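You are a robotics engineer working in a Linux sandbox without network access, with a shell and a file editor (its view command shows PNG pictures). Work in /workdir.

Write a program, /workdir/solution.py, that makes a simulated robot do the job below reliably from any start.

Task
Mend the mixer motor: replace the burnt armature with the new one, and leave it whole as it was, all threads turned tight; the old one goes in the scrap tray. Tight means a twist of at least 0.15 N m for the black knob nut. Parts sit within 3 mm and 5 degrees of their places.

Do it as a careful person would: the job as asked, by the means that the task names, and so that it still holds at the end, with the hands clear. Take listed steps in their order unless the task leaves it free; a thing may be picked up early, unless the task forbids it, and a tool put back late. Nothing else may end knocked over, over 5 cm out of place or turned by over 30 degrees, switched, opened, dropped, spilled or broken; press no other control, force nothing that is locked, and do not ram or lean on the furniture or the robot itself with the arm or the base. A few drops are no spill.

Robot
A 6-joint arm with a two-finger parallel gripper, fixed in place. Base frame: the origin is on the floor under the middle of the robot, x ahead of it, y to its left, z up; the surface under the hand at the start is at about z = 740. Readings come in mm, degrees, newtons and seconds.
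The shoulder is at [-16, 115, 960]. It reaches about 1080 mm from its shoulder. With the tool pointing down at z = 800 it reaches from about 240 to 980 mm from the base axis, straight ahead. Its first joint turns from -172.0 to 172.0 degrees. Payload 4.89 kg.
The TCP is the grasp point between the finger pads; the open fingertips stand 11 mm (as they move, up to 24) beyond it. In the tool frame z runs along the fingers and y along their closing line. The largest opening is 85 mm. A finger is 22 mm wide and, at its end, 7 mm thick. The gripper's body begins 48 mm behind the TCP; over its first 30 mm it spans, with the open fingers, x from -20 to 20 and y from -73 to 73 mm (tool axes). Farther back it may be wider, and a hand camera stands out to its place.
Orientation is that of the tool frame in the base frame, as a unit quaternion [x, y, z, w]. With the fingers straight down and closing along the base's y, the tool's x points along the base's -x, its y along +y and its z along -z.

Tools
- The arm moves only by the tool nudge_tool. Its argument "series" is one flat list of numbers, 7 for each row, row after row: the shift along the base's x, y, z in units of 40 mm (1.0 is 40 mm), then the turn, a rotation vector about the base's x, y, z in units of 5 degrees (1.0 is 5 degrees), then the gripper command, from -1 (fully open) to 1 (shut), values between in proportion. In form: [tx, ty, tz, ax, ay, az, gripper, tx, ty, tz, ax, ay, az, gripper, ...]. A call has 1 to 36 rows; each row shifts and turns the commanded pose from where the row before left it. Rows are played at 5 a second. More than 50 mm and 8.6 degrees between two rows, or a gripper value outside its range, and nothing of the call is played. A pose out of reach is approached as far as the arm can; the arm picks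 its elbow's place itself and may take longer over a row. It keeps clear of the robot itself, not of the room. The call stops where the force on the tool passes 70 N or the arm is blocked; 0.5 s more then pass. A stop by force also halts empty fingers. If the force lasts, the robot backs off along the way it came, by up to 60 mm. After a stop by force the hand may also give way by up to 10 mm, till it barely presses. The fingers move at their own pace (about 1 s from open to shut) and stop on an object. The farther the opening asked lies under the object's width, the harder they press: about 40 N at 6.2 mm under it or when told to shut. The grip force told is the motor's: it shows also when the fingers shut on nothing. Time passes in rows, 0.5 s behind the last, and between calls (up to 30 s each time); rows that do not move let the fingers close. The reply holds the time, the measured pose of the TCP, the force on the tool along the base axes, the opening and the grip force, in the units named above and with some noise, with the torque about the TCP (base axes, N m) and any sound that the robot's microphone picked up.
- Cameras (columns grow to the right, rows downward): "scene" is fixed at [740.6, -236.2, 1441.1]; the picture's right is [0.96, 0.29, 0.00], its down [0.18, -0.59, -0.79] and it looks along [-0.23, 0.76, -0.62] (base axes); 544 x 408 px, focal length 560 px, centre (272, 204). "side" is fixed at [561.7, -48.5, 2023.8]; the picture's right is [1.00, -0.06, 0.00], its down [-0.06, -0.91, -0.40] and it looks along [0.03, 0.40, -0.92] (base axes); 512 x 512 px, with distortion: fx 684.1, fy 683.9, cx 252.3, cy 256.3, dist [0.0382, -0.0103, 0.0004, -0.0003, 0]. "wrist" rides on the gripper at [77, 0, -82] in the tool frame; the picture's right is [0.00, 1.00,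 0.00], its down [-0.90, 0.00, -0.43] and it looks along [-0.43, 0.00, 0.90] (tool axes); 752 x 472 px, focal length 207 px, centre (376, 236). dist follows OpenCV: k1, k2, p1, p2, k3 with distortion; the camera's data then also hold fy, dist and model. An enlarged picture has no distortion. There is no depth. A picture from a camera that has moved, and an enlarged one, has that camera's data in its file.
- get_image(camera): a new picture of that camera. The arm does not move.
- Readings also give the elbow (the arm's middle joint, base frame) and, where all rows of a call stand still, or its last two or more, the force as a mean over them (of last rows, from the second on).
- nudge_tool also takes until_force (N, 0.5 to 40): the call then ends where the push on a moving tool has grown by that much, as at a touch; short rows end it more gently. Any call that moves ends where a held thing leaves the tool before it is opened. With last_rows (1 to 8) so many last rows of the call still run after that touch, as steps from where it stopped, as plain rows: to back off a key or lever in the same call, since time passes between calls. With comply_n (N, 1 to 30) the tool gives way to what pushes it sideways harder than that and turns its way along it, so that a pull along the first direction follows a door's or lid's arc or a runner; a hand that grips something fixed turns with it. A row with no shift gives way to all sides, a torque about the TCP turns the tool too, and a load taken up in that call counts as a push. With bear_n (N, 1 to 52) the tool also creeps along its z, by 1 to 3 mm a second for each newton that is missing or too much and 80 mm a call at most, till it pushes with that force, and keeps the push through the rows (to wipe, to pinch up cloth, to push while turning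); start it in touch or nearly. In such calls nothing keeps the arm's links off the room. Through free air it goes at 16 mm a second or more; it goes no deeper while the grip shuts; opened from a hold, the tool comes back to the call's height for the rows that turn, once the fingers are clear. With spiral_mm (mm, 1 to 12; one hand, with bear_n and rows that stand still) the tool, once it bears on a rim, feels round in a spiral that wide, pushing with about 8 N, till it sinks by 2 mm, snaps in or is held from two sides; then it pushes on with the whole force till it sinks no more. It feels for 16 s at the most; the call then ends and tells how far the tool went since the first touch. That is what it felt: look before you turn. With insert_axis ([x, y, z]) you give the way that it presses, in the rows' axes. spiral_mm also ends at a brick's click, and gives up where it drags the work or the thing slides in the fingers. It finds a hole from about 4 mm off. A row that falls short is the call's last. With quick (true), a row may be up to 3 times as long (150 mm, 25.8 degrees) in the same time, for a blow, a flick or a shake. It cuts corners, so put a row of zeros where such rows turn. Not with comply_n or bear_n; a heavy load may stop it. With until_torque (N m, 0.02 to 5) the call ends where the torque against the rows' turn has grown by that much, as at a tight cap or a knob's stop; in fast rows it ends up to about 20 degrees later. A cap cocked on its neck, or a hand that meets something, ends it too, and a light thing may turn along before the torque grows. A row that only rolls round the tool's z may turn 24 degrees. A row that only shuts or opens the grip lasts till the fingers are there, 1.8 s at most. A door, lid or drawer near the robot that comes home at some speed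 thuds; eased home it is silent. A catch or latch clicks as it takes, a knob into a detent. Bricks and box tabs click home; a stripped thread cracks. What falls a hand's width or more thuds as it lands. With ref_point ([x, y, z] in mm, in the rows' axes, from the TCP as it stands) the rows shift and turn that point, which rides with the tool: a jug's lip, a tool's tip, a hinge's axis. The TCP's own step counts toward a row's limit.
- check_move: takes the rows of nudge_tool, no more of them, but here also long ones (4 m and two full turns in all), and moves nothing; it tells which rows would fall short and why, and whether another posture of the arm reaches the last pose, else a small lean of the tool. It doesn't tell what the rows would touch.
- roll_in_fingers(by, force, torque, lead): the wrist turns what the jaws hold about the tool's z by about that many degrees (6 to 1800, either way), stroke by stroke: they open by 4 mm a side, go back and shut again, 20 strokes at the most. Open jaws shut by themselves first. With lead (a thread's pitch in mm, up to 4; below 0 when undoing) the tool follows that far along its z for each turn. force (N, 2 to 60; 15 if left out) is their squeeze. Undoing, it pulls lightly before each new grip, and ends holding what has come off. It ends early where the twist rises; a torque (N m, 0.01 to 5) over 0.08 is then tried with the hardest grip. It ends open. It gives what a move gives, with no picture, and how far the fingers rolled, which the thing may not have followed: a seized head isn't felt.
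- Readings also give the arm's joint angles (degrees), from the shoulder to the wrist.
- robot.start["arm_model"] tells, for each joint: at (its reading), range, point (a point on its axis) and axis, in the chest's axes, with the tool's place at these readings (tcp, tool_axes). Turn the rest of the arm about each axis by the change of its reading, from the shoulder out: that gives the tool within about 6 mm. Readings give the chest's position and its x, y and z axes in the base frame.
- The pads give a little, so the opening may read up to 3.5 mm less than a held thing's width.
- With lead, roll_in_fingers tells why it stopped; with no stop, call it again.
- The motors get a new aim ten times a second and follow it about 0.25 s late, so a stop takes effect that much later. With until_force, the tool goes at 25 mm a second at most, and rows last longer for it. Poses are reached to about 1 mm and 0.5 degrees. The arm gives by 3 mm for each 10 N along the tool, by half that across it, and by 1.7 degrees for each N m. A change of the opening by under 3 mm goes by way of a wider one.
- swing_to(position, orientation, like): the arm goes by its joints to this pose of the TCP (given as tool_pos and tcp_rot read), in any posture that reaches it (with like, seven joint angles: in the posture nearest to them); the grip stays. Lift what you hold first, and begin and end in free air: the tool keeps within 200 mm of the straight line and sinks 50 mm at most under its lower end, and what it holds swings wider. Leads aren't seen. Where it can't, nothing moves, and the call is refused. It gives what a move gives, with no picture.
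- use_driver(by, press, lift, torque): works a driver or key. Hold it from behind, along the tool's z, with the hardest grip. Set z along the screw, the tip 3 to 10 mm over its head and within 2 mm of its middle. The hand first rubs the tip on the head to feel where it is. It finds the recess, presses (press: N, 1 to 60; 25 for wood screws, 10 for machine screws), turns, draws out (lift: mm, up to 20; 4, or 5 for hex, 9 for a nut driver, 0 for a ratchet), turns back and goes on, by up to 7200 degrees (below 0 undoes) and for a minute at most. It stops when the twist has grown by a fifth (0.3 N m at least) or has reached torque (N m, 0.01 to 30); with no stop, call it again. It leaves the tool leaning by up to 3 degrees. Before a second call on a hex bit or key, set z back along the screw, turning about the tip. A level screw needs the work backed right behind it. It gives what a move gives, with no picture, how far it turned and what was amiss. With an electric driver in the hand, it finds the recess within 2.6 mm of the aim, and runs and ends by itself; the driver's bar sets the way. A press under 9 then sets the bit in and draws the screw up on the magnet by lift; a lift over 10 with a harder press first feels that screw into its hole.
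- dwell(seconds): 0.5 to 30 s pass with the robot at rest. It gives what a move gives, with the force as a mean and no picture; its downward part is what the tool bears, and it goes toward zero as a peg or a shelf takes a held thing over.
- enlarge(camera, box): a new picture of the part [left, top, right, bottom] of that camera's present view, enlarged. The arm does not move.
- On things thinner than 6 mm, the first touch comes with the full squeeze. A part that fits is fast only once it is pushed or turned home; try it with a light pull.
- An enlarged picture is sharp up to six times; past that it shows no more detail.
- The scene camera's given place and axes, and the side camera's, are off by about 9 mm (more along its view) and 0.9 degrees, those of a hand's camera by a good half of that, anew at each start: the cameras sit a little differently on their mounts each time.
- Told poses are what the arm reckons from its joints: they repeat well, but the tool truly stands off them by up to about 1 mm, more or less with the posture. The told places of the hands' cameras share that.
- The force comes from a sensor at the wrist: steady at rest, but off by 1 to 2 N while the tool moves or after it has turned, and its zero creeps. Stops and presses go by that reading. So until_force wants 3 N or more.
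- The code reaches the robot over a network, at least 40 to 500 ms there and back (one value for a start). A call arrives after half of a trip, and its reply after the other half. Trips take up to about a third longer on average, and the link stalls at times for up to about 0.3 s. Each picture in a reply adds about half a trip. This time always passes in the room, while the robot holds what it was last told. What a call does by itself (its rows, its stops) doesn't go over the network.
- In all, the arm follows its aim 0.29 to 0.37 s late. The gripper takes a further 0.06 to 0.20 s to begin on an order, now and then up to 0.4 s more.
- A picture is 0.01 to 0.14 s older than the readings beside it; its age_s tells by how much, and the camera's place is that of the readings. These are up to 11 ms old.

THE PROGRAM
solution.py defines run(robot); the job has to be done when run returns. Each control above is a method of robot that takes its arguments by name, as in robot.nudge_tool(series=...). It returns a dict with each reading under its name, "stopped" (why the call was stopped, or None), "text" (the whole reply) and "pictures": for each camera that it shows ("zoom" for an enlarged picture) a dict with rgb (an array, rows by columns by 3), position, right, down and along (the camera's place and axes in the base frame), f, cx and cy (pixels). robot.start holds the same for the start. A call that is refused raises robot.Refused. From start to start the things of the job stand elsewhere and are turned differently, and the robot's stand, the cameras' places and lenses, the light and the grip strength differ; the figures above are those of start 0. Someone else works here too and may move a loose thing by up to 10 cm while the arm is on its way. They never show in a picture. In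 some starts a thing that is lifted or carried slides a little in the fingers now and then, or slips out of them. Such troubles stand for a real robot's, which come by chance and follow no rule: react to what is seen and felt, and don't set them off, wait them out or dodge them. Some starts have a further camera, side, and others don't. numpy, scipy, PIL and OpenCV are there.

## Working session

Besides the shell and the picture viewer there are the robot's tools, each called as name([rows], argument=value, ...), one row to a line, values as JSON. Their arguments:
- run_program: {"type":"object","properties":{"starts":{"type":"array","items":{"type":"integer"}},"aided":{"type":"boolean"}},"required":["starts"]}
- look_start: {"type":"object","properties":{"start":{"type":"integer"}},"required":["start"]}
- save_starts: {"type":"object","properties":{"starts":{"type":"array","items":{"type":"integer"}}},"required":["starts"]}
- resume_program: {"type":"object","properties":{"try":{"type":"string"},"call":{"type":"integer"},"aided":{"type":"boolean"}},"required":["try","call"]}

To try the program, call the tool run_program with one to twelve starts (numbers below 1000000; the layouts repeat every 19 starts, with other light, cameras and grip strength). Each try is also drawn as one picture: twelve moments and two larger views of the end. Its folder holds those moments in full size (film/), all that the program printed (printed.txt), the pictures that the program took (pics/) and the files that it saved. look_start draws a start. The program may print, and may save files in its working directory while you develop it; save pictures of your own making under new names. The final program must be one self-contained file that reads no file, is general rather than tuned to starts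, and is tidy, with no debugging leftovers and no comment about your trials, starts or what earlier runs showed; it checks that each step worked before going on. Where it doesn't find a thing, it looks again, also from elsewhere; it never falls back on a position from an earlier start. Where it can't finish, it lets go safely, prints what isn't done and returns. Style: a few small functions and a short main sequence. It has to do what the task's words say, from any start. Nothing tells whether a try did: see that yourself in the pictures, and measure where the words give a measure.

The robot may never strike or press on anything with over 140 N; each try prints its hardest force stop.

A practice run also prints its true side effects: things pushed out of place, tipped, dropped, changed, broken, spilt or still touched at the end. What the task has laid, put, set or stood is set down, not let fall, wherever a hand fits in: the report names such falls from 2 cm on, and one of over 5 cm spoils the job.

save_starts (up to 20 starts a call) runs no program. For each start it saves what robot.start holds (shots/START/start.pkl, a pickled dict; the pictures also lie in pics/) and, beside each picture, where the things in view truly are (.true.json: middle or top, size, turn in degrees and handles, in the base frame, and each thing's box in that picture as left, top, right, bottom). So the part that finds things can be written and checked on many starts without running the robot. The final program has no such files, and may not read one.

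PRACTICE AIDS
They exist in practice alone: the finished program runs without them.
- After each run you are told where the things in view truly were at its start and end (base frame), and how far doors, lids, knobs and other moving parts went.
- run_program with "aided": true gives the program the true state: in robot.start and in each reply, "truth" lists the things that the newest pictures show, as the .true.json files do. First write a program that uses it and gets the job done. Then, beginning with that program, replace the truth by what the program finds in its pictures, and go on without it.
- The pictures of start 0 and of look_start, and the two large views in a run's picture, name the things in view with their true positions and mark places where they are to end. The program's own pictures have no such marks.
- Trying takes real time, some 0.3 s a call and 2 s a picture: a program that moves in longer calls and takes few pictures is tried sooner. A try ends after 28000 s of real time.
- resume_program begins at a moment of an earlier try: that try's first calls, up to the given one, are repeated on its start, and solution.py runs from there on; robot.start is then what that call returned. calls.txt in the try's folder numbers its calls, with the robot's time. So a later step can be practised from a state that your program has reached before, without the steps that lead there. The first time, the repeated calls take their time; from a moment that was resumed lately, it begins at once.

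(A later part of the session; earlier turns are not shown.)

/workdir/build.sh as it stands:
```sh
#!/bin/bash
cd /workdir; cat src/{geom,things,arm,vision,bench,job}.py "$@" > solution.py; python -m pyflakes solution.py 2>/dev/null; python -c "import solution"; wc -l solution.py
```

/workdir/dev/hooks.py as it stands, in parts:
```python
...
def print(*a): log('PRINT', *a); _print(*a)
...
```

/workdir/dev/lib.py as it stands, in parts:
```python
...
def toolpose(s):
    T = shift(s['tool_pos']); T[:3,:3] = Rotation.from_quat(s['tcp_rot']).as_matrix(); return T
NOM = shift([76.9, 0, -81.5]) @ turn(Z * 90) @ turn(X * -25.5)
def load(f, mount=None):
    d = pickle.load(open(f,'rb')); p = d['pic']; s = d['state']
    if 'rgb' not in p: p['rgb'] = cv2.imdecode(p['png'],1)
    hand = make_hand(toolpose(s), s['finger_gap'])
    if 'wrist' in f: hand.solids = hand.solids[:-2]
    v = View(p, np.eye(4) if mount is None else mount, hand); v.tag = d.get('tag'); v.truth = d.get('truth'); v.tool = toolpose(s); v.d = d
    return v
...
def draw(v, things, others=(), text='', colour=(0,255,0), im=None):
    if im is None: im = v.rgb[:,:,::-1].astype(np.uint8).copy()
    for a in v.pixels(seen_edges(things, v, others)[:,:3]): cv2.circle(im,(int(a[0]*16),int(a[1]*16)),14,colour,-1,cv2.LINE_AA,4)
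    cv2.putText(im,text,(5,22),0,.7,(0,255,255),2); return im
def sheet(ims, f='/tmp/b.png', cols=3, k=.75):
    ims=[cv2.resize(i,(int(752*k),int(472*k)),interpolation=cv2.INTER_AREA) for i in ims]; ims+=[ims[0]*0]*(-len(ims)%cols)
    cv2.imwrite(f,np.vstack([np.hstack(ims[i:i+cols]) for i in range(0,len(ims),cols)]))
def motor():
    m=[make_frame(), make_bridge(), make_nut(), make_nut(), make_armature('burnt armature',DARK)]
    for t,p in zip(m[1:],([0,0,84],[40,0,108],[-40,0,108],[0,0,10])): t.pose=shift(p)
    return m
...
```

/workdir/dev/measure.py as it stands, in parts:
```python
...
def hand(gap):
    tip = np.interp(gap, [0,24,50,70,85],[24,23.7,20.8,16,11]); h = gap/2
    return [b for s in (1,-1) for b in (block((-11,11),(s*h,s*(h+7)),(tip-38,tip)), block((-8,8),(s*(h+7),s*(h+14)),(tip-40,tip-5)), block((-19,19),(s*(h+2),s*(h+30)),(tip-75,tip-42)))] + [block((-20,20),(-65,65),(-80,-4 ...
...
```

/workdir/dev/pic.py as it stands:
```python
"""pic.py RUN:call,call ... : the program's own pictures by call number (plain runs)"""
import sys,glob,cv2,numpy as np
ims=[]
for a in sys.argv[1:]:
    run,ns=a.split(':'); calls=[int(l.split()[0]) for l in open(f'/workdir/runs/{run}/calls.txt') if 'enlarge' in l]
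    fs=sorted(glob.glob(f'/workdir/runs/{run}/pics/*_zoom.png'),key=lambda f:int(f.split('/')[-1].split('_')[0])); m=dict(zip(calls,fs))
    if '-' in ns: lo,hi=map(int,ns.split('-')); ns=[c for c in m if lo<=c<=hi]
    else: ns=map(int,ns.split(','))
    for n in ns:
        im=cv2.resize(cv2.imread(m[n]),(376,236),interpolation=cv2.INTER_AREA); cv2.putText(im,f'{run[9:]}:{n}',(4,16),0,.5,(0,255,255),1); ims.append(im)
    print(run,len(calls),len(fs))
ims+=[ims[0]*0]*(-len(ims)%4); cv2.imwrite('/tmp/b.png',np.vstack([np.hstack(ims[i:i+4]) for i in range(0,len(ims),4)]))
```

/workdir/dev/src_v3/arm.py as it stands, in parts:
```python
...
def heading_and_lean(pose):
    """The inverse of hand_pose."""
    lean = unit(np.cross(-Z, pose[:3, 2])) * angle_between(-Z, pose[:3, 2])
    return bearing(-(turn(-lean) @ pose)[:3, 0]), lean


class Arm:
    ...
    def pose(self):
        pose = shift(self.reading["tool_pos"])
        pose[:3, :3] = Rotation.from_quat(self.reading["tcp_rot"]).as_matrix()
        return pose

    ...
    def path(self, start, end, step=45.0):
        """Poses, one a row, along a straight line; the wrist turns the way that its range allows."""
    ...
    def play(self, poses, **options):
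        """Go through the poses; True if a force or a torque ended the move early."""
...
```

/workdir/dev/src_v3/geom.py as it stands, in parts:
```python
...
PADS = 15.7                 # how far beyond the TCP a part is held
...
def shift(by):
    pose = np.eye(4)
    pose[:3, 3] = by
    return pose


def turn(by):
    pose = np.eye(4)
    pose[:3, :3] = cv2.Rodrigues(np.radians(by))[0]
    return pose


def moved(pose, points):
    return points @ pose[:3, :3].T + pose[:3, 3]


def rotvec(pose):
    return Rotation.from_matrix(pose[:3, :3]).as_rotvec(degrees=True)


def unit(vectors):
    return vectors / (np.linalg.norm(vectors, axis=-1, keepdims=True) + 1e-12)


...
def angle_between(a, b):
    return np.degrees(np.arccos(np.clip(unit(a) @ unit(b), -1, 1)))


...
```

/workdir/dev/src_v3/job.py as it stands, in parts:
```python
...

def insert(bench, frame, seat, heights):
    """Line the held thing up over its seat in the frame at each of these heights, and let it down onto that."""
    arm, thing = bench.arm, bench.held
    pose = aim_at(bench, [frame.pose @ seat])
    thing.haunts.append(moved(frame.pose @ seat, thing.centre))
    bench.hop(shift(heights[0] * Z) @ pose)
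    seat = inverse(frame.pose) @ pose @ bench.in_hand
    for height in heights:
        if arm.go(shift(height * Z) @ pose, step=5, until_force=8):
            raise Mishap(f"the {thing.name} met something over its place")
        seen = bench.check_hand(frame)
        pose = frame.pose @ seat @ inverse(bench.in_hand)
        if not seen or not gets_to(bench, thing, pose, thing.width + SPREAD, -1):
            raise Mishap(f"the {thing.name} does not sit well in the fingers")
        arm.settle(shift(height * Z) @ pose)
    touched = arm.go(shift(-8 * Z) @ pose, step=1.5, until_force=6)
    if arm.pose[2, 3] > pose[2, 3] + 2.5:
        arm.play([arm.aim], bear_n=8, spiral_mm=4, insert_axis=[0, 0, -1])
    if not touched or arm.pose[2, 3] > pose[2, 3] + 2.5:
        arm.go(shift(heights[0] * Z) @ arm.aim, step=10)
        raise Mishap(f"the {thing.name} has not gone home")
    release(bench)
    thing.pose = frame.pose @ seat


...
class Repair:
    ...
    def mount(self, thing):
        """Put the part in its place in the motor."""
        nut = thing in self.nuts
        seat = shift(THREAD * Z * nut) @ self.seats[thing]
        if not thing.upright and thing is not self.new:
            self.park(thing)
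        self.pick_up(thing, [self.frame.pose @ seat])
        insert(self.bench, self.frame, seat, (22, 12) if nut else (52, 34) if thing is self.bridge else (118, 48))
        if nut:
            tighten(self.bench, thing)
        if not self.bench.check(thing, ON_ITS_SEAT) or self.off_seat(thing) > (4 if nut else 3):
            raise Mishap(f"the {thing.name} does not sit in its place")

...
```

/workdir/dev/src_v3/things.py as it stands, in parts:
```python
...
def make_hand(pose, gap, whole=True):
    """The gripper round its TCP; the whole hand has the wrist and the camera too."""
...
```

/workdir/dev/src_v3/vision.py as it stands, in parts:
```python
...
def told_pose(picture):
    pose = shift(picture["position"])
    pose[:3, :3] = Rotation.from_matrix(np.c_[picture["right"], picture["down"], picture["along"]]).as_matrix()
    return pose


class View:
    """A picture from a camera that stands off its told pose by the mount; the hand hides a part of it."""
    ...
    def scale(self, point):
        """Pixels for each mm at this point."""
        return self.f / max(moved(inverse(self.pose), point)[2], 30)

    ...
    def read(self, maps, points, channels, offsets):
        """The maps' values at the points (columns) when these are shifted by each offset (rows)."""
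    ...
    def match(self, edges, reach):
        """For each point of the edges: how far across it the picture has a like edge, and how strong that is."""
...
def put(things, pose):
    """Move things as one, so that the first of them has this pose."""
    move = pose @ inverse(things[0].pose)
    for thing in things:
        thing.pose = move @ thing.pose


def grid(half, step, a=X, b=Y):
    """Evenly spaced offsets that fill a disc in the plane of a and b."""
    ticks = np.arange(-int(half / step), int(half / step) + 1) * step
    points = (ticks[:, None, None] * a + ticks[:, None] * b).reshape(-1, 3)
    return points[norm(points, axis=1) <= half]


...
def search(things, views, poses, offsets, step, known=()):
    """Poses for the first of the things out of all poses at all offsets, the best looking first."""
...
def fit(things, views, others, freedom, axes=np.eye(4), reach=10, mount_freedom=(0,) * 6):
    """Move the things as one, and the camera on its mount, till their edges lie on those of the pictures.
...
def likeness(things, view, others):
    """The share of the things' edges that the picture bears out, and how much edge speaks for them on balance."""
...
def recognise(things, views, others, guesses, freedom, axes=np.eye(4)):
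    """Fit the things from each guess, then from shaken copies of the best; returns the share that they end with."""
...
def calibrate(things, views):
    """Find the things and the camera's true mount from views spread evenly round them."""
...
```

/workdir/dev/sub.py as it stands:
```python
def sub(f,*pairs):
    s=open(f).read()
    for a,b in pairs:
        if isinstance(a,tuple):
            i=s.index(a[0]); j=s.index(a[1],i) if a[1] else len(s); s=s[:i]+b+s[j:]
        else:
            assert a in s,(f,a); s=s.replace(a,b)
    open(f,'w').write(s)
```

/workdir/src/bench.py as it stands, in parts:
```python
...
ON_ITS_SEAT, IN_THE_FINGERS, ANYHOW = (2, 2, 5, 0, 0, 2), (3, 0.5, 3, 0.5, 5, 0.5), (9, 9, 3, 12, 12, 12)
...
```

View /tmp/b.png

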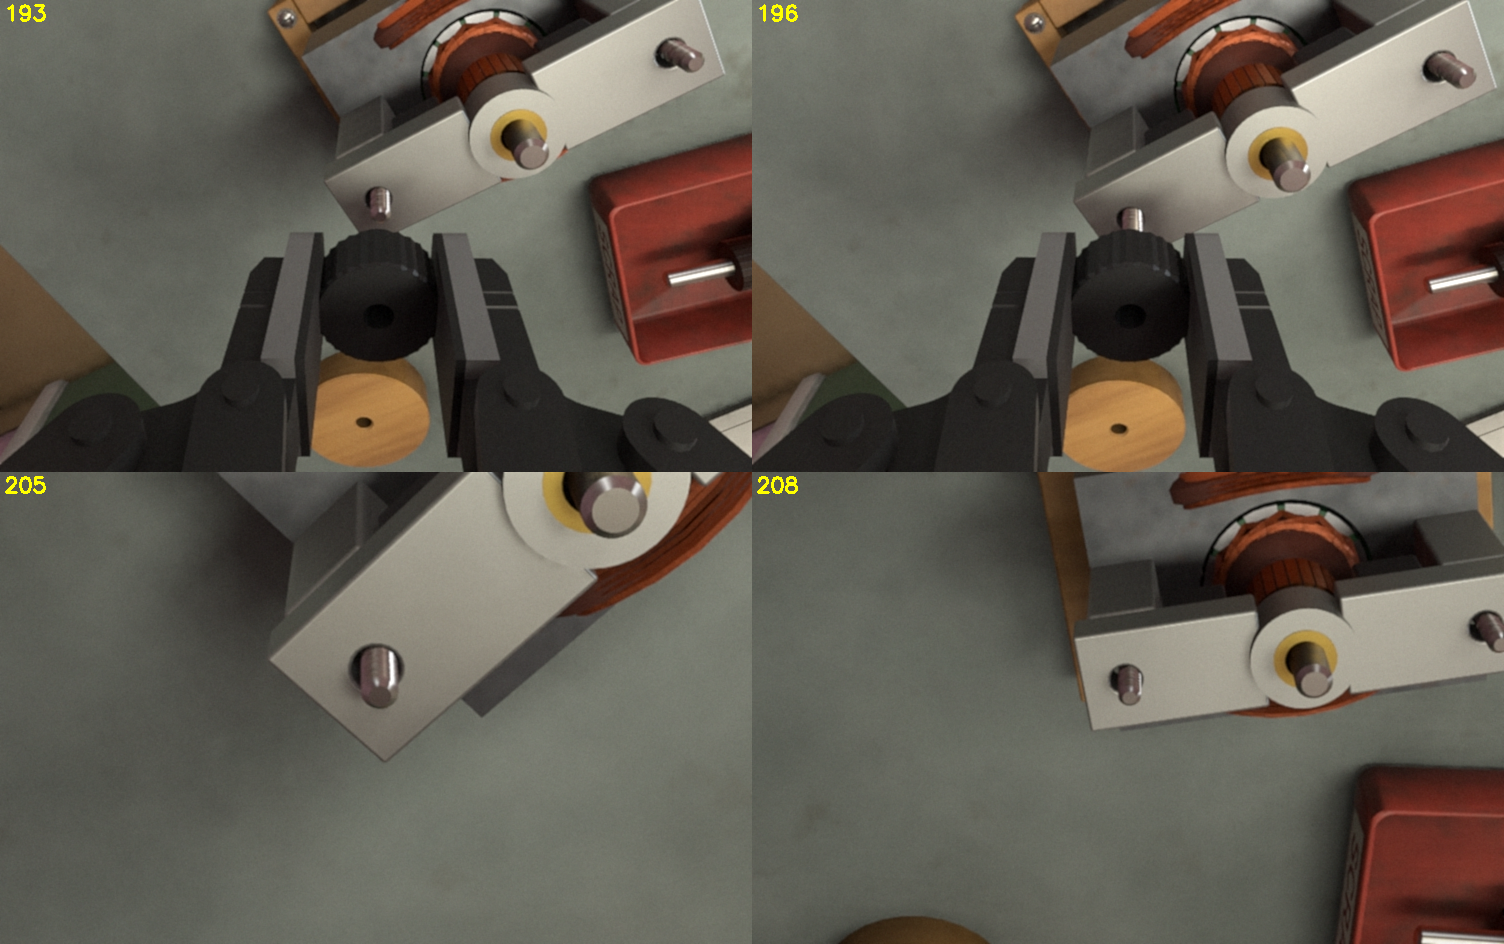

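```bash
cd /workdir && cat > solution.py <<'EOF'
def run(robot):
    print(robot.start['text'])
    r = robot.enlarge(camera='wrist', box=[276, 220, 476, 346])
    for t in r.get('truth', []): print(t)
    r = robot.enlarge(camera='scene', box=[230, 130, 350, 220])
    print(robot.dwell(seconds=0.5)['text'])
EOF
cat > dev/t21.py <<'EOF'
"""replay start 82's in-hand looks"""
exec(open('/workdir/dev/lib.py').read()); cv2.setNumThreads(1)
run='028_start82'
calls=[int(l.split()[0]) for l in open(f'/workdir/runs/{run}/calls.txt') if 'enlarge' in l]
fs=sorted(glob.glob(f'/workdir/runs/{run}/pics/*_zoom.png'),key=lambda f:int(f.split('/')[-1].split('_')[0])); m=dict(zip(calls,fs))
print(calls[:12])
for n in (181,193,196,205):
    p=json.load(open(m[n][:-3]+'json')); T=told_pose(p)@inverse(NOM); print(n,T[:3,3],heading_and_lean(T))
EOF
python dev/t21.py
```

```text
[5, 7, 9, 11, 13, 15, 17, 19, 21, 32, 37, 39]
181 [472.14 334.92 823.65] (np.float64(13.538164527790318), array([ 0.37, -0.48,  0.  ]))
193 [601.74 388.91 903.19] (np.float64(15.275725251553043), array([-0.18,  0.66,  0.  ]))
196 [599.67 388.43 895.12] (np.float64(14.769634839701487), array([ 0.16, -0.43,  0.  ]))
205 [600.16 388.4  937.06] (np.float64(0.06894654370544596), array([-0.14, -0.05,  0.  ]))
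```

resume_program(try="028_start82", call=201, aided=true)

```text
start 82: the program ran to its end; ended at 847 s after 3 calls; force stops 0; side effects: mixer nut is still touched; picture: runs/029_start82/film.png
truly, at the start (base frame, mm): new armature middle [824.0, 438.0, 803.0], turned -48.0 degrees; bearing bridge middle [574.0, 419.0, 837.0], turned -45.0 degrees; black knob nut middle [546.0, 447.0, 858.0], turned -45.0 degrees; black knob nut middle [602.0, 391.0, 858.0], turned -45.0 degrees; burnt armature middle [574.0, 419.0, 807.0], turned -45.0 degrees; mixer scrap top [617.0, 595.0, 744.0], turned 34.0 degrees
truly, at the end (base frame, mm): new armature middle [574.0, 419.0, 807.0], turned -92.0 degrees; bearing bridge middle [575.0, 418.0, 837.0], turned -45.0 degrees; black knob nut middle [423.0, 406.0, 750.0], turned -171.0 degrees; black knob nut middle [600.0, 390.0, 868.0], turned -23.0 degrees; burnt armature middle [626.0, 593.0, 763.0], turned -149.0 degrees; mixer scrap top [617.0, 595.0, 744.0], turned 34.0 degrees; mixer motor frame middle [574.0, 419.0, 802.0], turned -45.0 degrees; armature stand middle [790.0, 436.0, 749.0], turned -48.0 degrees; scrap tray middle [617.0, 595.0, 755.0], turned 34.0 degrees; leaflet middle [835.0, 684.0, 873.0], turned -41.0 degrees; canopy middle [418.0, 709.0, 774.0], turned -45.0 degrees; lock nut middle [334.0, 638.0, 747.0], turned -45.0 degrees; thumb nut middle [292.0, 679.0, 752.0], turned -45.0 degrees
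0, 1327.0]
joints allow a turn about the tool's z of: [160.0, -180.0]
chest position: [0.0, -0.2, 960.0]
chest axes: [[1.0, 0.0, 0.0], [0.0, 1.0, 0.0], [0.0, 0.0, 1.0]]
stopped in row 12: the force on the tool changed by as much as was asked; the commanded pose now lies on the row's line, as far along as the tool got
{'name': 'new armature', 'centre': [574.0, 419.0, 807.0], 'size': [41.0, 39.0, 114.0], 'yaw': -92.0, 'tilt': 0, 'foot_top_z': [750.0, 864.0]}
{'name': 'bearing bridge', 'centre': [575.0, 418.0, 837.0], 'size': [101.0, 24.0, 27.0], 'yaw': -45.0, 'tilt': 0, 'foot_top_z': [824.0, 851.0]}
{'name': 'black knob nut', 'centre': [423.0, 406.0, 750.0], 'size': [25.0, 24.0, 20.0], 'yaw': -171.0, 'tilt': 0, 'foot_top_z': [740.0, 760.0]}
{'name': 'black knob nut', 'centre': [601.0, 390.0, 867.0], 'size': [25.0, 24.0, 20.0], 'yaw': -23.0, 'tilt': 1, 'foot_top_z': [857.0, 877.0]}
{'name': 'burnt armature', 'centre': [626.0, 593.0, 763.0], 'size': [41.0, 39.0, 114.0], 'yaw': -149.0, 'tilt': 90, 'foot_top_z': [736.0, 791.0]}
{'name': 'mixer scrap', 'top': [617.0, 595.0, 744.0], 'size': [89.0, 164.0], 'yaw': 34.0}
{'name': 'mixer motor frame', 'centre': [574.0, 419.0, 802.0], 'size': [101.0, 71.0, 112.0], 'yaw': -45.0, 'tilt': 0, 'foot_top_z': [746.0, 858.0]}
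{'name': 'armature stand', 'centre': [790.0, 436.0, 749.0], 'size': [72.0, 72.0, 19.0], 'yaw': -48.0, 'tilt': 0, 'foot_top_z': [740.0, 759.0]}
{'name': 'scrap tray', 'centre': [617.0, 595.0, 755.0], 'size': [95.0, 170.0, 30.0], 'yaw': 34.0, 'tilt': 0, 'foot_top_z': [740.0, 770.0]}
{'name': 'leaflet', 'centre': [835.0, 684.0, 873.0], 'size': [420.0, 193.0, 265.0], 'yaw': -41.0, 'tilt': 0, 'foot_top_z': [740.0, 1005.0]}
{'name': 'canopy', 'centre': [418.0, 709.0, 774.0], 'size': [103.0, 101.0, 69.0], 'yaw': -45.0, 'tilt': 0, 'foot_top_z': [740.0, 809.0]}
{'name': 'lock nut', 'centre': [334.0, 638.0, 747.0], 'size': [24.0, 23.0, 14.0], 'yaw': -45.0, 'tilt': 0, 'foot_top_z': [740.0, 754.0]}
{'name': 'thumb nut', 'centre': [292.0, 679.0, 752.0], 'size': [20.0, 19.0, 25.0], 'yaw': -45.0, 'tilt': 0, 'foot_top_z': [740.0, 765.0]}
clock: 847.2
tool_pos: [599.4, 389.4, 885.7]
tcp_rot: [-0.128, 0.992, 0.0, 0.002]
ft_force: [1.8, 1.7, 1.7]
mean force: [1.43, 1.26, 1.3]
wrist_torque: [0.06, -0.04, 0.0]
finger_gap: 23.9
grasp_force: 34.3
joint angles: [24.2, 30.2, 0.0, 90.4, 120.8, 90.1, 9.5]
elbow: [251.9, 94.0, 1326.9]
chest position: [0.0, -0.2, 960.0]
chest axes: [[1.0, 0.0, 0.0], [0.0, 1.0, 0.0], [0.0, 0.0, 1.0]]
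```

```bash
cd /workdir && ./build.sh && cat >> dev/t21.py <<'EOF'
mount=np.eye(4); st=json.load(open(f'/workdir/runs/{run}/pics/000_wrist.json'))
def V(n,gap=85):
    p=json.load(open(m[n][:-3]+'json')); p['rgb']=cv2.imread(m[n])[:,:,::-1]
    return View(p,mount,make_hand(told_pose(p)@inverse(NOM),gap,False))
M=motor(); put(M,shift([574,419,740])@turn(Z*-45))
print('cal',calibrate(M,[V(n) for n in (11,13,15,17)]),M[0].pose[:3,3],mount[:3,3])
nut=M[2]; others=[M[0],M[1],M[4]]; in_hand=turn(Y*180)@shift(-Z*(13+PADS)); ims=[]
for n in (193,196):
    view=V(n,23.9); tool=view.hand.pose; nut.pose,pads=tool@in_hand,tool@shift(PADS*Z)
    print('nominal',likeness([nut],view,others)); im=draw(view,[nut],others,colour=(0,0,255))
    poses = [pads @ turn(Y * angle) @ inverse(pads) @ nut.pose for angle in range(-60, 61, 4)]
    guesses = [nut.pose] + search([nut], [view], poses, grid(22, 1, tool[:3, 0], tool[:3, 2]), 1)[:8]
    for g in guesses:
        nut.pose=g; fit([nut],[view],others,IN_THE_FINGERS,tool,reach=max(4,2*view.scale(nut.middle))); d=inverse(tool)@nut.pose
        print('  ',np.array(likeness([nut],view,others)),'foot',d[:3,3]-in_hand[:3,3],'rot',rotvec(d@inverse(in_hand)))
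    print(recognise([nut],[view],others,guesses,IN_THE_FINGERS,tool)); d=inverse(tool)@nut.pose; print('foot',d[:3,3]-in_hand[:3,3],'rot',rotvec(d@inverse(in_hand)))
    g=lambda im:(255*(im[205:385,235:521]/255.)**.5).astype(np.uint8)
    ims+=[g(view.rgb[:,:,::-1]),g(im),g(draw(view,[nut],others))]
sheet(ims,cols=3,k=.7)
EOF
export OMP_NUM_THREADS=1 OPENBLAS_NUM_THREADS=1; python dev/t21.py | tail -n +6; echo; grep -h 'SEE.*knob.*slide' runs/01[5-8]*/log.txt runs/027*/log.txt | sed -e 's/.*nut \([0-9.]*\) .*err/\1/' -e 's/[][]/ /g' | awk '{e=sqrt($2*$2+$3*$3+$4*$4); print int(e*2)/2}' | sort -n | uniq -c | tr '\n' ';'; grep -h spiral runs/0*/log.txt | cut -c1-420 | tail -8
```

```text
1216 solution.py
cal 0.8491582271652741 [573.45 418.2  740.  ] [-1.37 -1.17  2.77]
nominal (np.float64(0.8057635230419616), np.float64(16.897467874030554))
   [ 0.8  16.53] foot [-1.2   0.09  1.15] rot [ 0.04  0.73 -0.  ]
   [ 0.81 16.97] foot [-1.28  0.09  1.24] rot [ 0.04  0.71 -0.  ]
   [ 0.8  16.75] foot [-1.42  0.08  1.35] rot [ 0.05  0.53 -0.01]
   [ 0.68 11.49] foot [-6.67  0.07  5.7 ] rot [ 0.02 -3.61 -0.  ]
   [0.64 9.6 ] foot [-12.61  -0.01  10.08] rot [ 0.01 -8.9  -0.  ]
   [ 0.82 17.3 ] foot [-1.53  0.08  1.53] rot [ 0.05  0.68 -0.  ]
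   [ 0.66 10.74] foot [-7.6   0.09  6.52] rot [ 0.   -4.05 -0.  ]
   [ 0.8  16.63] foot [-1.22  0.09  1.22] rot [0.03 0.89 0.  ]
   [ 0.83 17.84] foot [-1.94  0.07  1.95] rot [ 0.05  0.52 -0.01]
0.8286543569139756
foot [-1.94  0.07  1.95] rot [ 0.05  0.52 -0.01]
nominal (np.float64(0.8250098363951589), np.float64(17.618708469493797))
   [ 0.78 16.11] foot [-0.96  0.06  1.05] rot [-0.01  1.2  -0.  ]
   [0.56 6.28] foot [-13.45  -0.02  10.79] rot [ 0.04 -9.55  0.  ]
   [0.64 9.35] foot [-10.55  -0.01   8.73] rot [ 0.01 -6.73 -0.01]
   [ 0.81 17.04] foot [-1.46  0.06  1.52] rot [ 0.    0.89 -0.  ]
   [ 0.81 16.96] foot [-1.44  0.06  1.43] rot [ 0.    0.69 -0.01]
   [0.6  7.86] foot [-10.85  -0.03   9.31] rot [-0.01 -6.03  0.  ]
   [0.53 4.92] foot [-14.5    0.03  10.49] rot [ -0.01 -12.64  -0.01]
   [0.51 4.36] foot [-13.37  -0.02  11.23] rot [ 0.02 -8.3  -0.  ]
   [ 0.8 16.8] foot [-2.33  0.05  2.3 ] rot [ 0.03  0.27 -0.01]
0.8087572455550569
foot [-1.46  0.06  1.52] rot [ 0.    0.89 -0.  ]

     35 0;     81 0.5;     66 1;     36 1.5;     19 2;     13 2.5;      7 3;      2 3.5;
```

View /tmp/b.png

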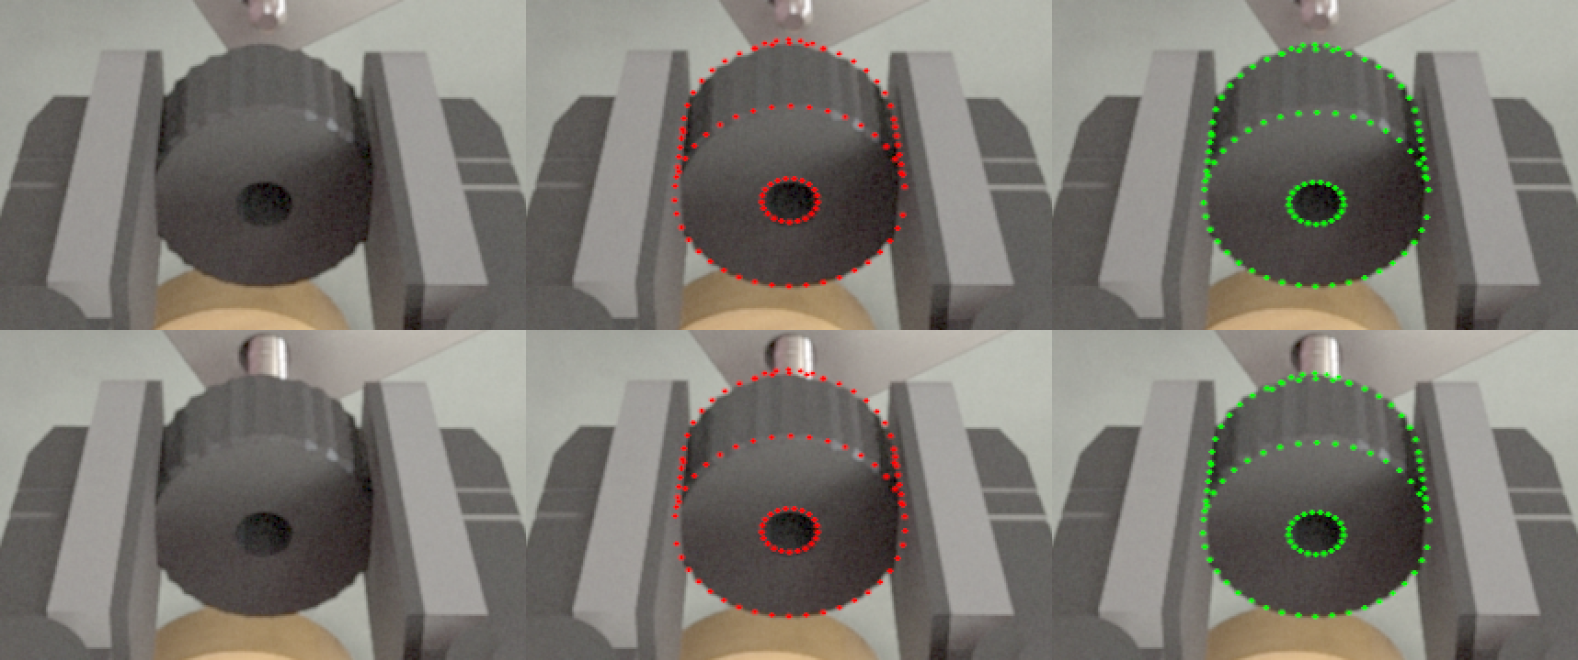

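```bash
cd /workdir && cat > solution.py <<'EOF'
def run(robot):
    def show(r):
        print([r.get(k) for k in ('clock', 'tool_pos', 'ft_force', 'finger_gap', 'stopped')], [l for l in r['text'].split('\n')[11:] if not l.startswith(('chest', 'stopped'))])
        print([(t['name'], t['centre'], t['tilt']) for t in robot.enlarge(camera='wrist', box=[276, 220, 476, 346])['truth'] if 'knob' in t['name'] or 'frame' in t['name']])
    for i in range(3):
        show(robot.nudge_tool(series=[0, 0, 0, 0, 0, 0, 1], bear_n=8, spiral_mm=4, insert_axis=[0, 0, -1]))
    show(robot.nudge_tool(series=[0, 0, 0, 0, 0, 0, 0.1]))
    show(robot.nudge_tool(series=[0, 0, 0.4, 0, 0, 0, 0.1] * 3))
EOF
cat > dev/t22.py <<'EOF'
"""in-hand fits: slide across / along the line of sight, against the truth"""
exec(open('/workdir/dev/lib.py').read()); import re, collections
rows=collections.defaultdict(list)
for run in sorted(glob.glob('/workdir/runs/0*')):
    r=run.split('/')[-1]
    if r[:3]<'015' or not os.path.exists(run+'/log.txt'): continue
    for l in open(run+'/log.txt'):
        if (mm:=re.match(r'\s+SEE (\d+) ',l)) and 'slide' in l and 'err' in l:
            n=int(mm[1]); s=pickle.load(open(f'{run}/s{n:03d}.pkl','rb')); d=pickle.load(open(f'{run}/z{n:03d}_wrist.pkl','rb'))
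            name,P=s['things'][0]; c={'knob nut':10,'bearing bridge':13.5}.get(name,57)*Z; h={'knob nut':13,'bearing bridge':18}.get(name,78)*Z
            if s['r']<.55: continue
            tr=min((np.array(q['centre']) for q in d['truth'] if name in q['name']),key=lambda p:norm(p-moved(P,c)))
            sight=unit(moved(P,h)-d['pic']['position']); T=toolpose(d['state']); ac=np.cross(T[:3,1],sight); sl=moved(P,h)-moved(s['was'],h); e=moved(P,c)-tr; e0=moved(s['was'],c)-tr
            rows[name].append((f'{r[1:3]}/{r[9:]}:{n}',sl@sight,sl@ac,norm(rotvec(P@inverse(s['was']))),e@sight,e@ac,e0@sight,e0@ac,angle_between(-P[:3,2],T[:3,2])))
for name,R in rows.items():
    A=np.array([r[1:] for r in R]); still=(abs(A[:,1])<1.3)&(A[:,2]<4); print(name,len(A),'still',still.sum())
    for i,t in ((0,'slide along'),(1,'slide across'),(2,'turn'),(3,'err along'),(4,'err across'),(5,'prior err along')): print('  ',t,np.percentile(A[still,i],[0,5,50,95,100]))
    if name!='burnt armature':
        for r,s_ in zip(R,still):
            if not s_ and r[-1]<35: print('     ',r[0],np.round(r[1:],1))
EOF
export OMP_NUM_THREADS=1 OPENBLAS_NUM_THREADS=1; python dev/t22.py
```

```text
knob nut 259 still 211
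   slide along [-2.46 -1.06  0.36  3.25  5.08]
   slide across [-1.22 -0.36  0.02  0.76  1.3 ]
   turn [0.02 0.08 0.75 2.42 3.89]
   err along [-0.99 -0.56  0.61  2.51  3.81]
   err across [-1.15 -0.61  0.09  0.93  2.18]
   prior err along [-3.33 -1.64  0.2   1.83  3.27]
      15/1:33 [ 1.9  1.5  1.4  0.1 -0.1 -1.8 -1.7  1.4]
      15/10:77 [ 1.7  0.4 15.1  0.2 -0.  -1.1 -1.   5.5]
      15/15:101 [ 1.2  0.9 13.2  2.4  1.9  1.2  0.3 31.8]
      15/18:57 [ 4.1  2.1  1.1  0.7 -0.1 -3.4 -2.3  0.9]
      15/21:62 [ 3.1  2.1  1.2  1.9 -0.7 -1.2 -2.9  1.3]
      15/21:282 [ 2.8 -0.4 17.4  2.2 -0.8 -0.  -1.   7.3]
      15/22:34 [ 0.5 -1.4  0.3  0.5  0.6  0.   1.9  0.3]
      15/23:294 [-1.2 -2.2  1.2  2.1 -0.3  3.3  2.   0.4]
      15/23:307 [-1.5 -1.3  0.2  0.4  0.2  2.   1.6  0.8]
      15/24:36 [ 2.6  1.6  0.1  1.3  0.8 -1.3 -0.8  0.1]
      16/1:56 [ 3.9  2.3  1.8  0.8 -0.  -3.1 -2.4  1.2]
      16/1:100 [ 4.   2.3  1.2  1.  -0.4 -3.  -2.7  1.1]
      16/16:55 [ 3.9  3.   1.7 -0.1  0.3 -3.9 -2.8  1.6]
      16/16:102 [ 3.2  2.9  2.1  0.2  0.3 -2.9 -2.8  2.2]
      16/24:107 [ 4.1  2.3  1.2  0.4  0.3 -3.7 -2.1  1.3]
      16/25:55 [ 4.2  2.6  1.2  1.2 -0.1 -2.9 -2.7  1.6]
      16/25:100 [ 4.1  2.4  0.8  1.5 -0.1 -2.6 -2.6  1. ]
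      16/25:263 [-2.3 -2.1  0.5  0.2 -0.2  2.5  2.   1. ]
      17/0:56 [ 4.7  2.9  1.1  0.9  0.9 -3.8 -2.1  1.5]
      17/0:105 [ 4.9  2.1  1.2  1.   0.2 -3.8 -1.9  1.2]
      17/0:404 [-20.6 -19.7   0.8   1.5  -0.1  22.   19.5   0.6]
      17/14:55 [ 2.1  1.5  2.2  0.5  0.4 -1.5 -1.3  2. ]
      17/18:57 [ 6.   3.   0.9  1.8  0.5 -4.2 -2.5  0.8]
      17/18:84 [-0.9  1.1 11.7 -0.4  1.5  0.5 -0.2 33.5]
      17/18:130 [ 4.   2.7  1.8  0.1 -0.  -3.8 -2.8  1.3]
      17/2:56 [ 2.4  3.1  2.7 -0.9  0.4 -3.2 -2.8  2.3]
      17/2:101 [ 2.7  3.2  2.2 -0.7  0.5 -3.3 -2.8  2.1]
      17/2:391 [ 2.4  1.3 13.7  1.9  2.8 -0.5  0.8 31.6]
      17/7:60 [ 4.   3.   2.3  0.8  0.2 -3.1 -2.9  1.7]
      17/7:109 [ 3.5  3.   2.   0.   0.4 -3.4 -2.6  2.1]
      17/9:56 [ 4.4  2.9  1.3  0.6  0.4 -3.8 -2.6  1. ]
      17/9:103 [ 1.1  2.  12.2  0.2  2.1 -0.9 -0.5 32.9]
      17/9:153 [ 3.   3.3  1.7 -1.1  0.5 -4.1 -2.8  1.2]
      17/9:202 [ 7.1  5.3  2.  -0.   1.  -7.1 -4.4  1.7]
      18/1:110 [ 5.7  1.8  1.2  0.7  0.6 -5.  -1.3  1.4]
      18/11:57 [ 4.8  2.7  1.4  0.7 -0.3 -4.  -3.   1.2]
      18/11:103 [ 3.8  2.7  1.6  1.4 -0.9 -2.3 -3.6  1.7]
      18/14:125 [ 4.1  3.4  2.  -0.2 -0.1 -4.2 -3.5  2.2]
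      18/7:57 [ 3.8  2.7  1.6  0.8  0.7 -3.  -2.   1.8]
bearing bridge 105 still 103
   slide along [-1.53 -1.07  0.02  0.99  3.47]
   slide across [-1.16 -0.44  0.    0.39  0.68]
   turn [0.03 0.05 0.38 1.23 3.74]
   err along [-1.56 -0.87  0.06  1.56  4.39]
   err across [-0.88 -0.72 -0.05  0.7   1.91]
   prior err along [-1.57 -0.8   0.02  1.54  2.87]
      15/23:198 [ 11.6   7.8   0.4  -0.5  -0.2 -12.2  -8.    0.5]
      18/1:127 [ 2.6  1.6  0.5 -0.4  0.1 -3.  -1.5  0.5]
burnt armature 47 still 44
   slide along [-0.61 -0.59 -0.08  0.43  0.63]
   slide across [-0.67 -0.37 -0.02  0.31  0.52]
   turn [0.02 0.07 0.29 1.74 3.8 ]
   err along [-0.8  -0.76 -0.1   0.55  0.61]
   err across [-0.84 -0.64 -0.06  0.42  1.  ]
   prior err along [-1.66 -0.74 -0.11  0.5   0.78]
new armature 62 still 56
   slide along [-0.86 -0.55  0.04  0.71  3.18]
   slide across [-0.47 -0.23  0.02  0.41  0.91]
   turn [0.02 0.03 0.33 1.01 1.8 ]
   err along [-1.06 -0.77  0.07  0.89  2.18]
   err across [-0.99 -0.8  -0.17  0.32  0.54]
   prior err along [-1.05 -0.76 -0.02  0.53  1.78]
      17/2:227 [ 0.6  0.2 21.6  0.3 -0.8 -7.7  1.6 23.5]
      17/2:230 [-0.5  0.8 40.6 -1.1 -0.3 -9.8 10.2 17.2]
      18/1:269 [ -0.    0.6  35.6  -0.1  -0.5 -11.6   4.5   9.6]
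      18/7:297 [ 0.3  1.6 12.9  1.6 -0.7 -3.3 -1.1 32.2]
```

resume_program(try="028_start82", call=201, aided=true)

```text
start 82: the program ran to its end; ended at 885 s after 10 calls; force stops 0; side effects: none; picture: runs/030_start82/film.png
truly, at the start (base frame, mm): new armature middle [824.0, 438.0, 803.0], turned -48.0 degrees; bearing bridge middle [574.0, 419.0, 837.0], turned -45.0 degrees; black knob nut middle [546.0, 447.0, 858.0], turned -45.0 degrees; black knob nut middle [602.0, 391.0, 858.0], turned -45.0 degrees; burnt armature middle [574.0, 419.0, 807.0], turned -45.0 degrees; mixer scrap top [617.0, 595.0, 744.0], turned 34.0 degrees
truly, at the end (base frame, mm): new armature middle [574.0, 419.0, 807.0], turned -92.0 degrees; bearing bridge middle [574.0, 419.0, 837.0], turned -44.0 degrees; black knob nut middle [423.0, 406.0, 750.0], turned -171.0 degrees; black knob nut middle [603.0, 391.0, 863.0], turned -20.0 degrees; burnt armature middle [626.0, 593.0, 763.0], turned -149.0 degrees; mixer scrap top [617.0, 595.0, 744.0], turned 34.0 degrees; mixer motor frame middle [574.0, 419.0, 802.0], turned -44.0 degrees; armature stand middle [790.0, 436.0, 749.0], turned -48.0 degrees; scrap tray middle [617.0, 595.0, 755.0], turned 34.0 degrees; leaflet middle [835.0, 684.0, 873.0], turned -41.0 degrees; canopy middle [418.0, 709.0, 774.0], turned -45.0 degrees; lock nut middle [334.0, 638.0, 747.0], turned -45.0 degrees
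[855.3, [602.4, 390.4, 880.8], [-1.7, -2.8, 1.1], 23.5, 'stopped in row 1: it sank and bears again, or is held from two sides; the commanded pose is now the measured one'] ['the tool went since the first touch: [2.4, 0.8, -4.4]']
[('black knob nut', [423.0, 406.0, 750.0], 0), ('black knob nut', [603.0, 391.0, 863.0], 0), ('mixer motor frame', [575.0, 419.0, 802.0], 0)]
[873.0, [602.1, 391.1, 880.4], [-6.1, -3.3, 9.0], 23.5, None] ['the tool went since the first touch: [-0.3, 0.6, -0.4]']
[('black knob nut', [423.0, 406.0, 750.0], 0), ('black knob nut', [603.0, 391.0, 863.0], 0), ('mixer motor frame', [574.0, 419.0, 802.0], 0)]
[881.0, [602.3, 390.9, 880.3], [-2.3, 0.8, -0.1], 23.5, 'stopped in row 1: it sank and bears again, or is held from two sides; the commanded pose is now the measured one'] ['the tool went since the first touch: [0.2, -0.2, -0.2]']
[('black knob nut', [423.0, 406.0, 750.0], 0), ('black knob nut', [603.0, 391.0, 863.0], 0), ('mixer motor frame', [574.0, 419.0, 802.0], 0)]
[882.5, [602.3, 390.9, 880.3], [0.3, 0.2, 0.0], 38.9, None] []
[('black knob nut', [423.0, 406.0, 750.0], 0), ('black knob nut', [603.0, 391.0, 863.0], 0), ('mixer motor frame', [574.0, 419.0, 802.0], 0)]
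[884.2, [602.4, 390.8, 927.7], [0.3, 0.2, 0.0], 38.9, None] []
[('black knob nut', [423.0, 406.0, 750.0], 0), ('black knob nut', [603.0, 391.0, 863.0], 0), ('mixer motor frame', [574.0, 419.0, 802.0], 0)]
```

```bash
cd /workdir && python - <<'EOF'
exec(open('dev/sub.py').read())
sub('src/job.py',
 ('''def insert(bench, frame, seat, heights):
    """Line the held thing up over its seat in the frame at each of these heights, and let it down onto that."""''',
  '''def insert(bench, frame, seat, heights, shallow):
    """Line the held thing up over its seat in the frame at each of these heights, and let it down onto that.
    The depth alone doesn't tell a shallow seat from a miss, so such a seat is always felt for."""'''),
 ('''    if arm.pose[2, 3] > pose[2, 3] + 2.5:
        arm.play(''','''    if shallow or arm.pose[2, 3] > pose[2, 3] + 2.5:
        arm.play('''),
 ('''        insert(self.bench, self.frame, seat, (22, 12) if nut else (52, 34) if thing is self.bridge else (118, 48))
''','''        heights = (22, 12) if nut else (52, 34) if thing is self.bridge else (118, 48)
        insert(self.bench, self.frame, seat, heights, shallow=nut)
'''))
EOF
./build.sh; awk '$1>=105{printf "%s:%s%d ", $1, substr($4,1,1), $2-t; } {t=$2}' runs/028_start86/calls.txt; python dev/pic.py 028_start86:105-254
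```

```text
1218 solution.py
105:n20 106:e0 107:n34 108:e0 109:n2 110:n0 111:n1 112:n0 113:n2 114:n1 115:n0 116:n1 117:n1 118:n1 119:n4 120:n0 121:e0 122:n3 123:n3 124:e0 125:n2 126:n1 127:n7 128:n17 129:n3 130:n1 131:n1 132:n0 133:e0 134:n2 135:n1 136:n0 137:n1 138:n3 139:e0 140:n2 141:n1 142:n7 143:n1 144:n1 145:e0 146:n6 147:e0 148:n2 149:n0 150:n2 151:n0 152:n1 153:n1 154:n4 155:n1 156:e0 157:n2 158:n0 159:n1 160:e0 161:n2 162:n6 163:n1 164:n1 165:e0 166:n5 167:e0 168:n2 169:n1 170:n2 171:n0 172:n1 173:n1 174:n1 175:n3 176:n0 177:e0 178:n1 179:n0 180:n1 181:n0 182:n1 183:e0 184:n2 185:n3 186:n1 187:n1 188:n2 189:e0 190:n1 191:n1 192:n2 193:n1 194:n0 195:n1 196:n0 197:n1 198:r65 199:r63 200:r37 201:n1 202:e0 203:n5 204:e0 205:n2 206:n2 207:n0 208:n1 209:n0 210:n1 211:n1 212:n4 213:e0 214:e5 215:e2 216:n9 217:e0 218:n15 219:e0 220:n2 221:n0 222:n3 223:n1 224:n1 225:n1 226:n4 227:n0 228:e0 229:n1 230:n1 231:e0 232:n1 233:n1 234:n0 235:n1 236:n3 237:n1 238:n1 239:n2 240:e0 241:n2 242:n1 243:n1 244:n1 245:n2 246:n1 247:n0 248:n1 249:r65 250:r62 251:r35 252:n1 253:e0 254:n4 028_start86 50 50
```

View /tmp/b.png

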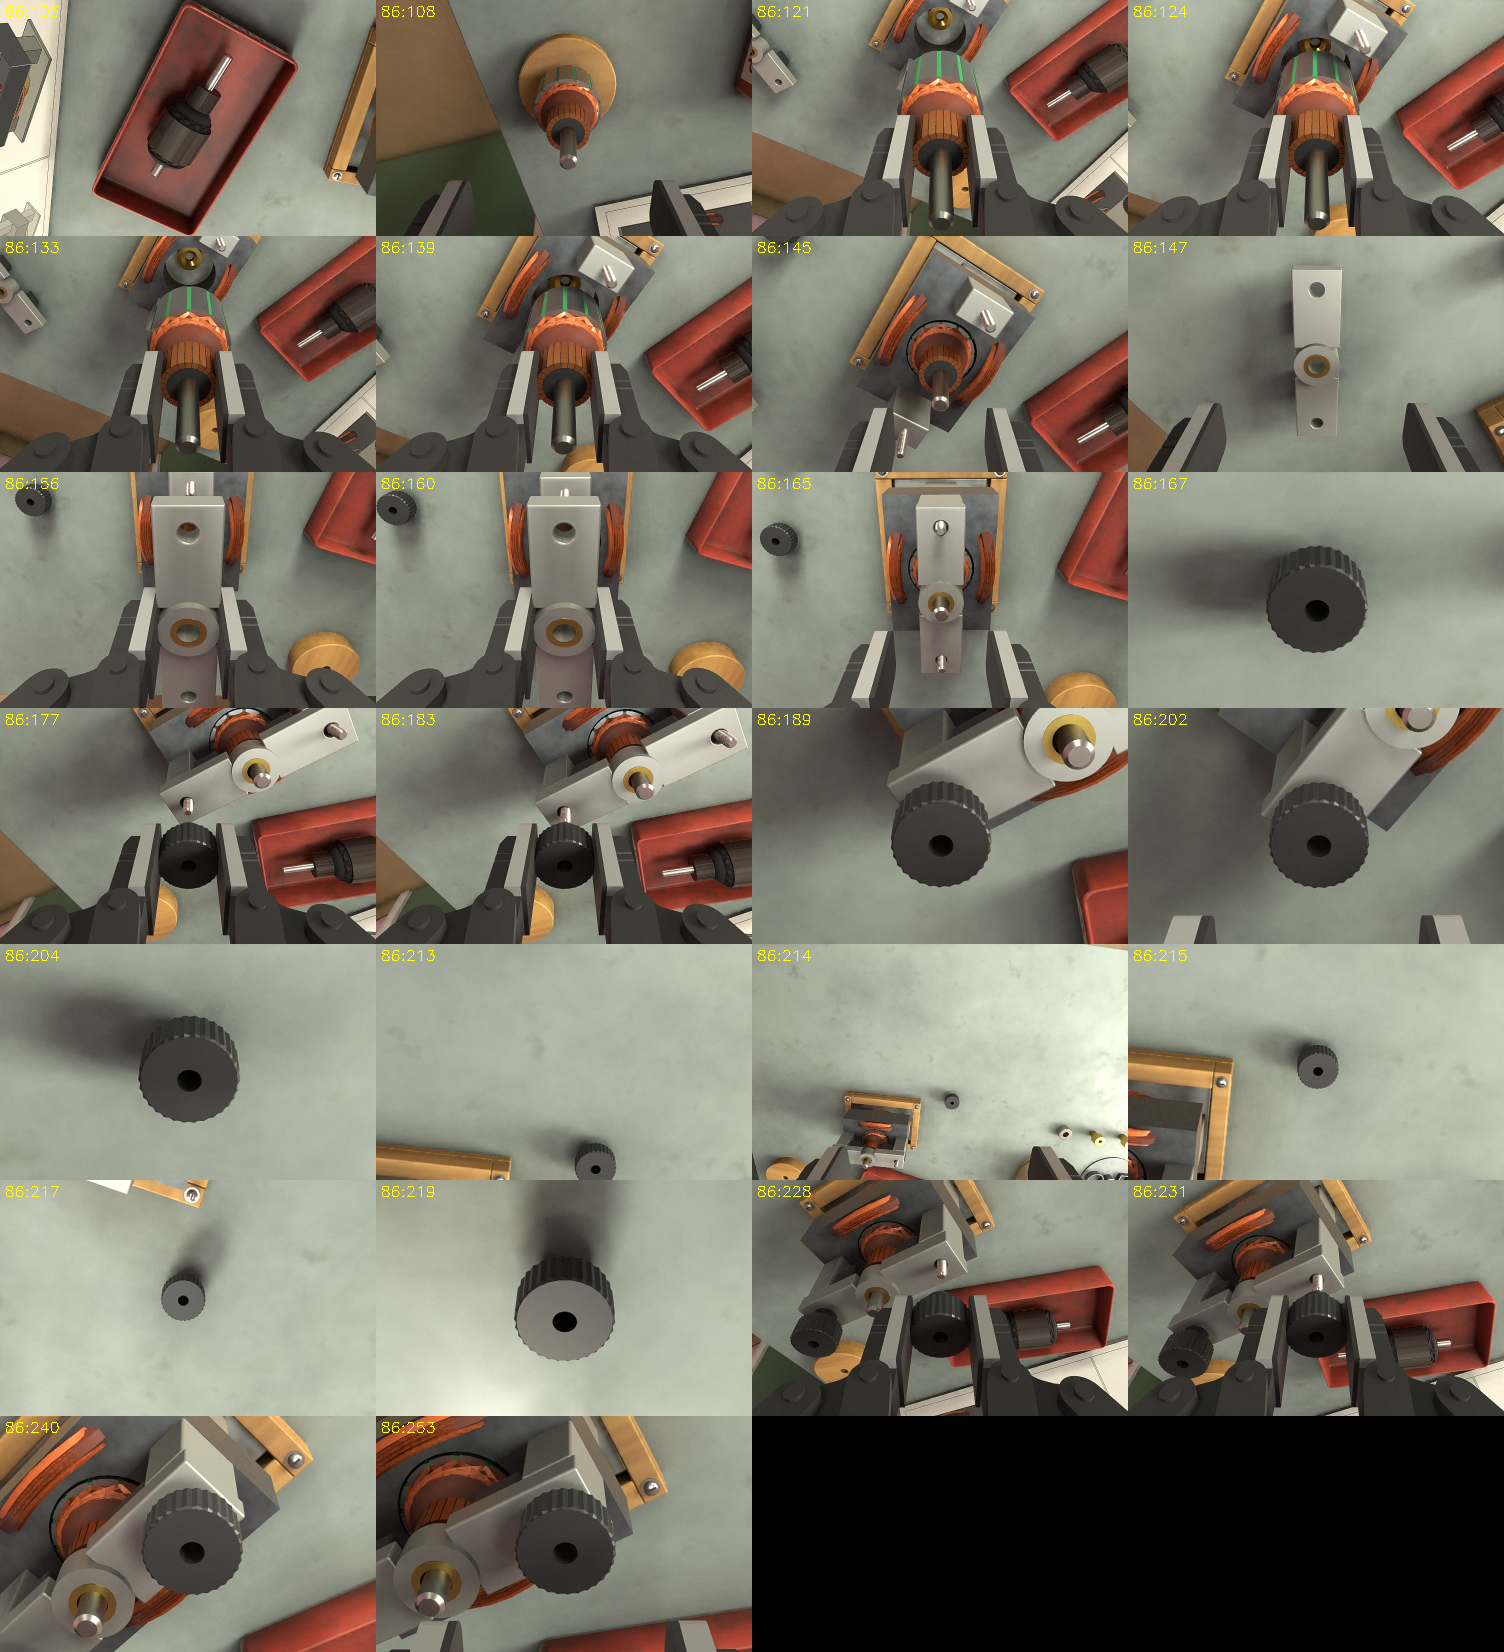

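```bash
cd /workdir && cp solution.py dev/solution_v5.py && diff solution.py dev/solution_v4.py; awk 'length>120' solution.py
```

```text
985,987c985,986
< def insert(bench, frame, seat, heights, shallow):
<     """Line the held thing up over its seat in the frame at each of these heights, and let it down onto that.
<     The depth alone doesn't tell a shallow seat from a miss, so such a seat is always felt for."""
---
> def insert(bench, frame, seat, heights):
>     """Line the held thing up over its seat in the frame at each of these heights, and let it down onto that."""
1002c1001
<     if shallow or arm.pose[2, 3] > pose[2, 3] + 2.5:
---
>     if arm.pose[2, 3] > pose[2, 3] + 2.5:
1164,1165c1163
<         heights = (22, 12) if nut else (52, 34) if thing is self.bridge else (118, 48)
<         insert(self.bench, self.frame, seat, heights, shallow=nut)
---
>         insert(self.bench, self.frame, seat, (22, 12) if nut else (52, 34) if thing is self.bridge else (118, 48))
```

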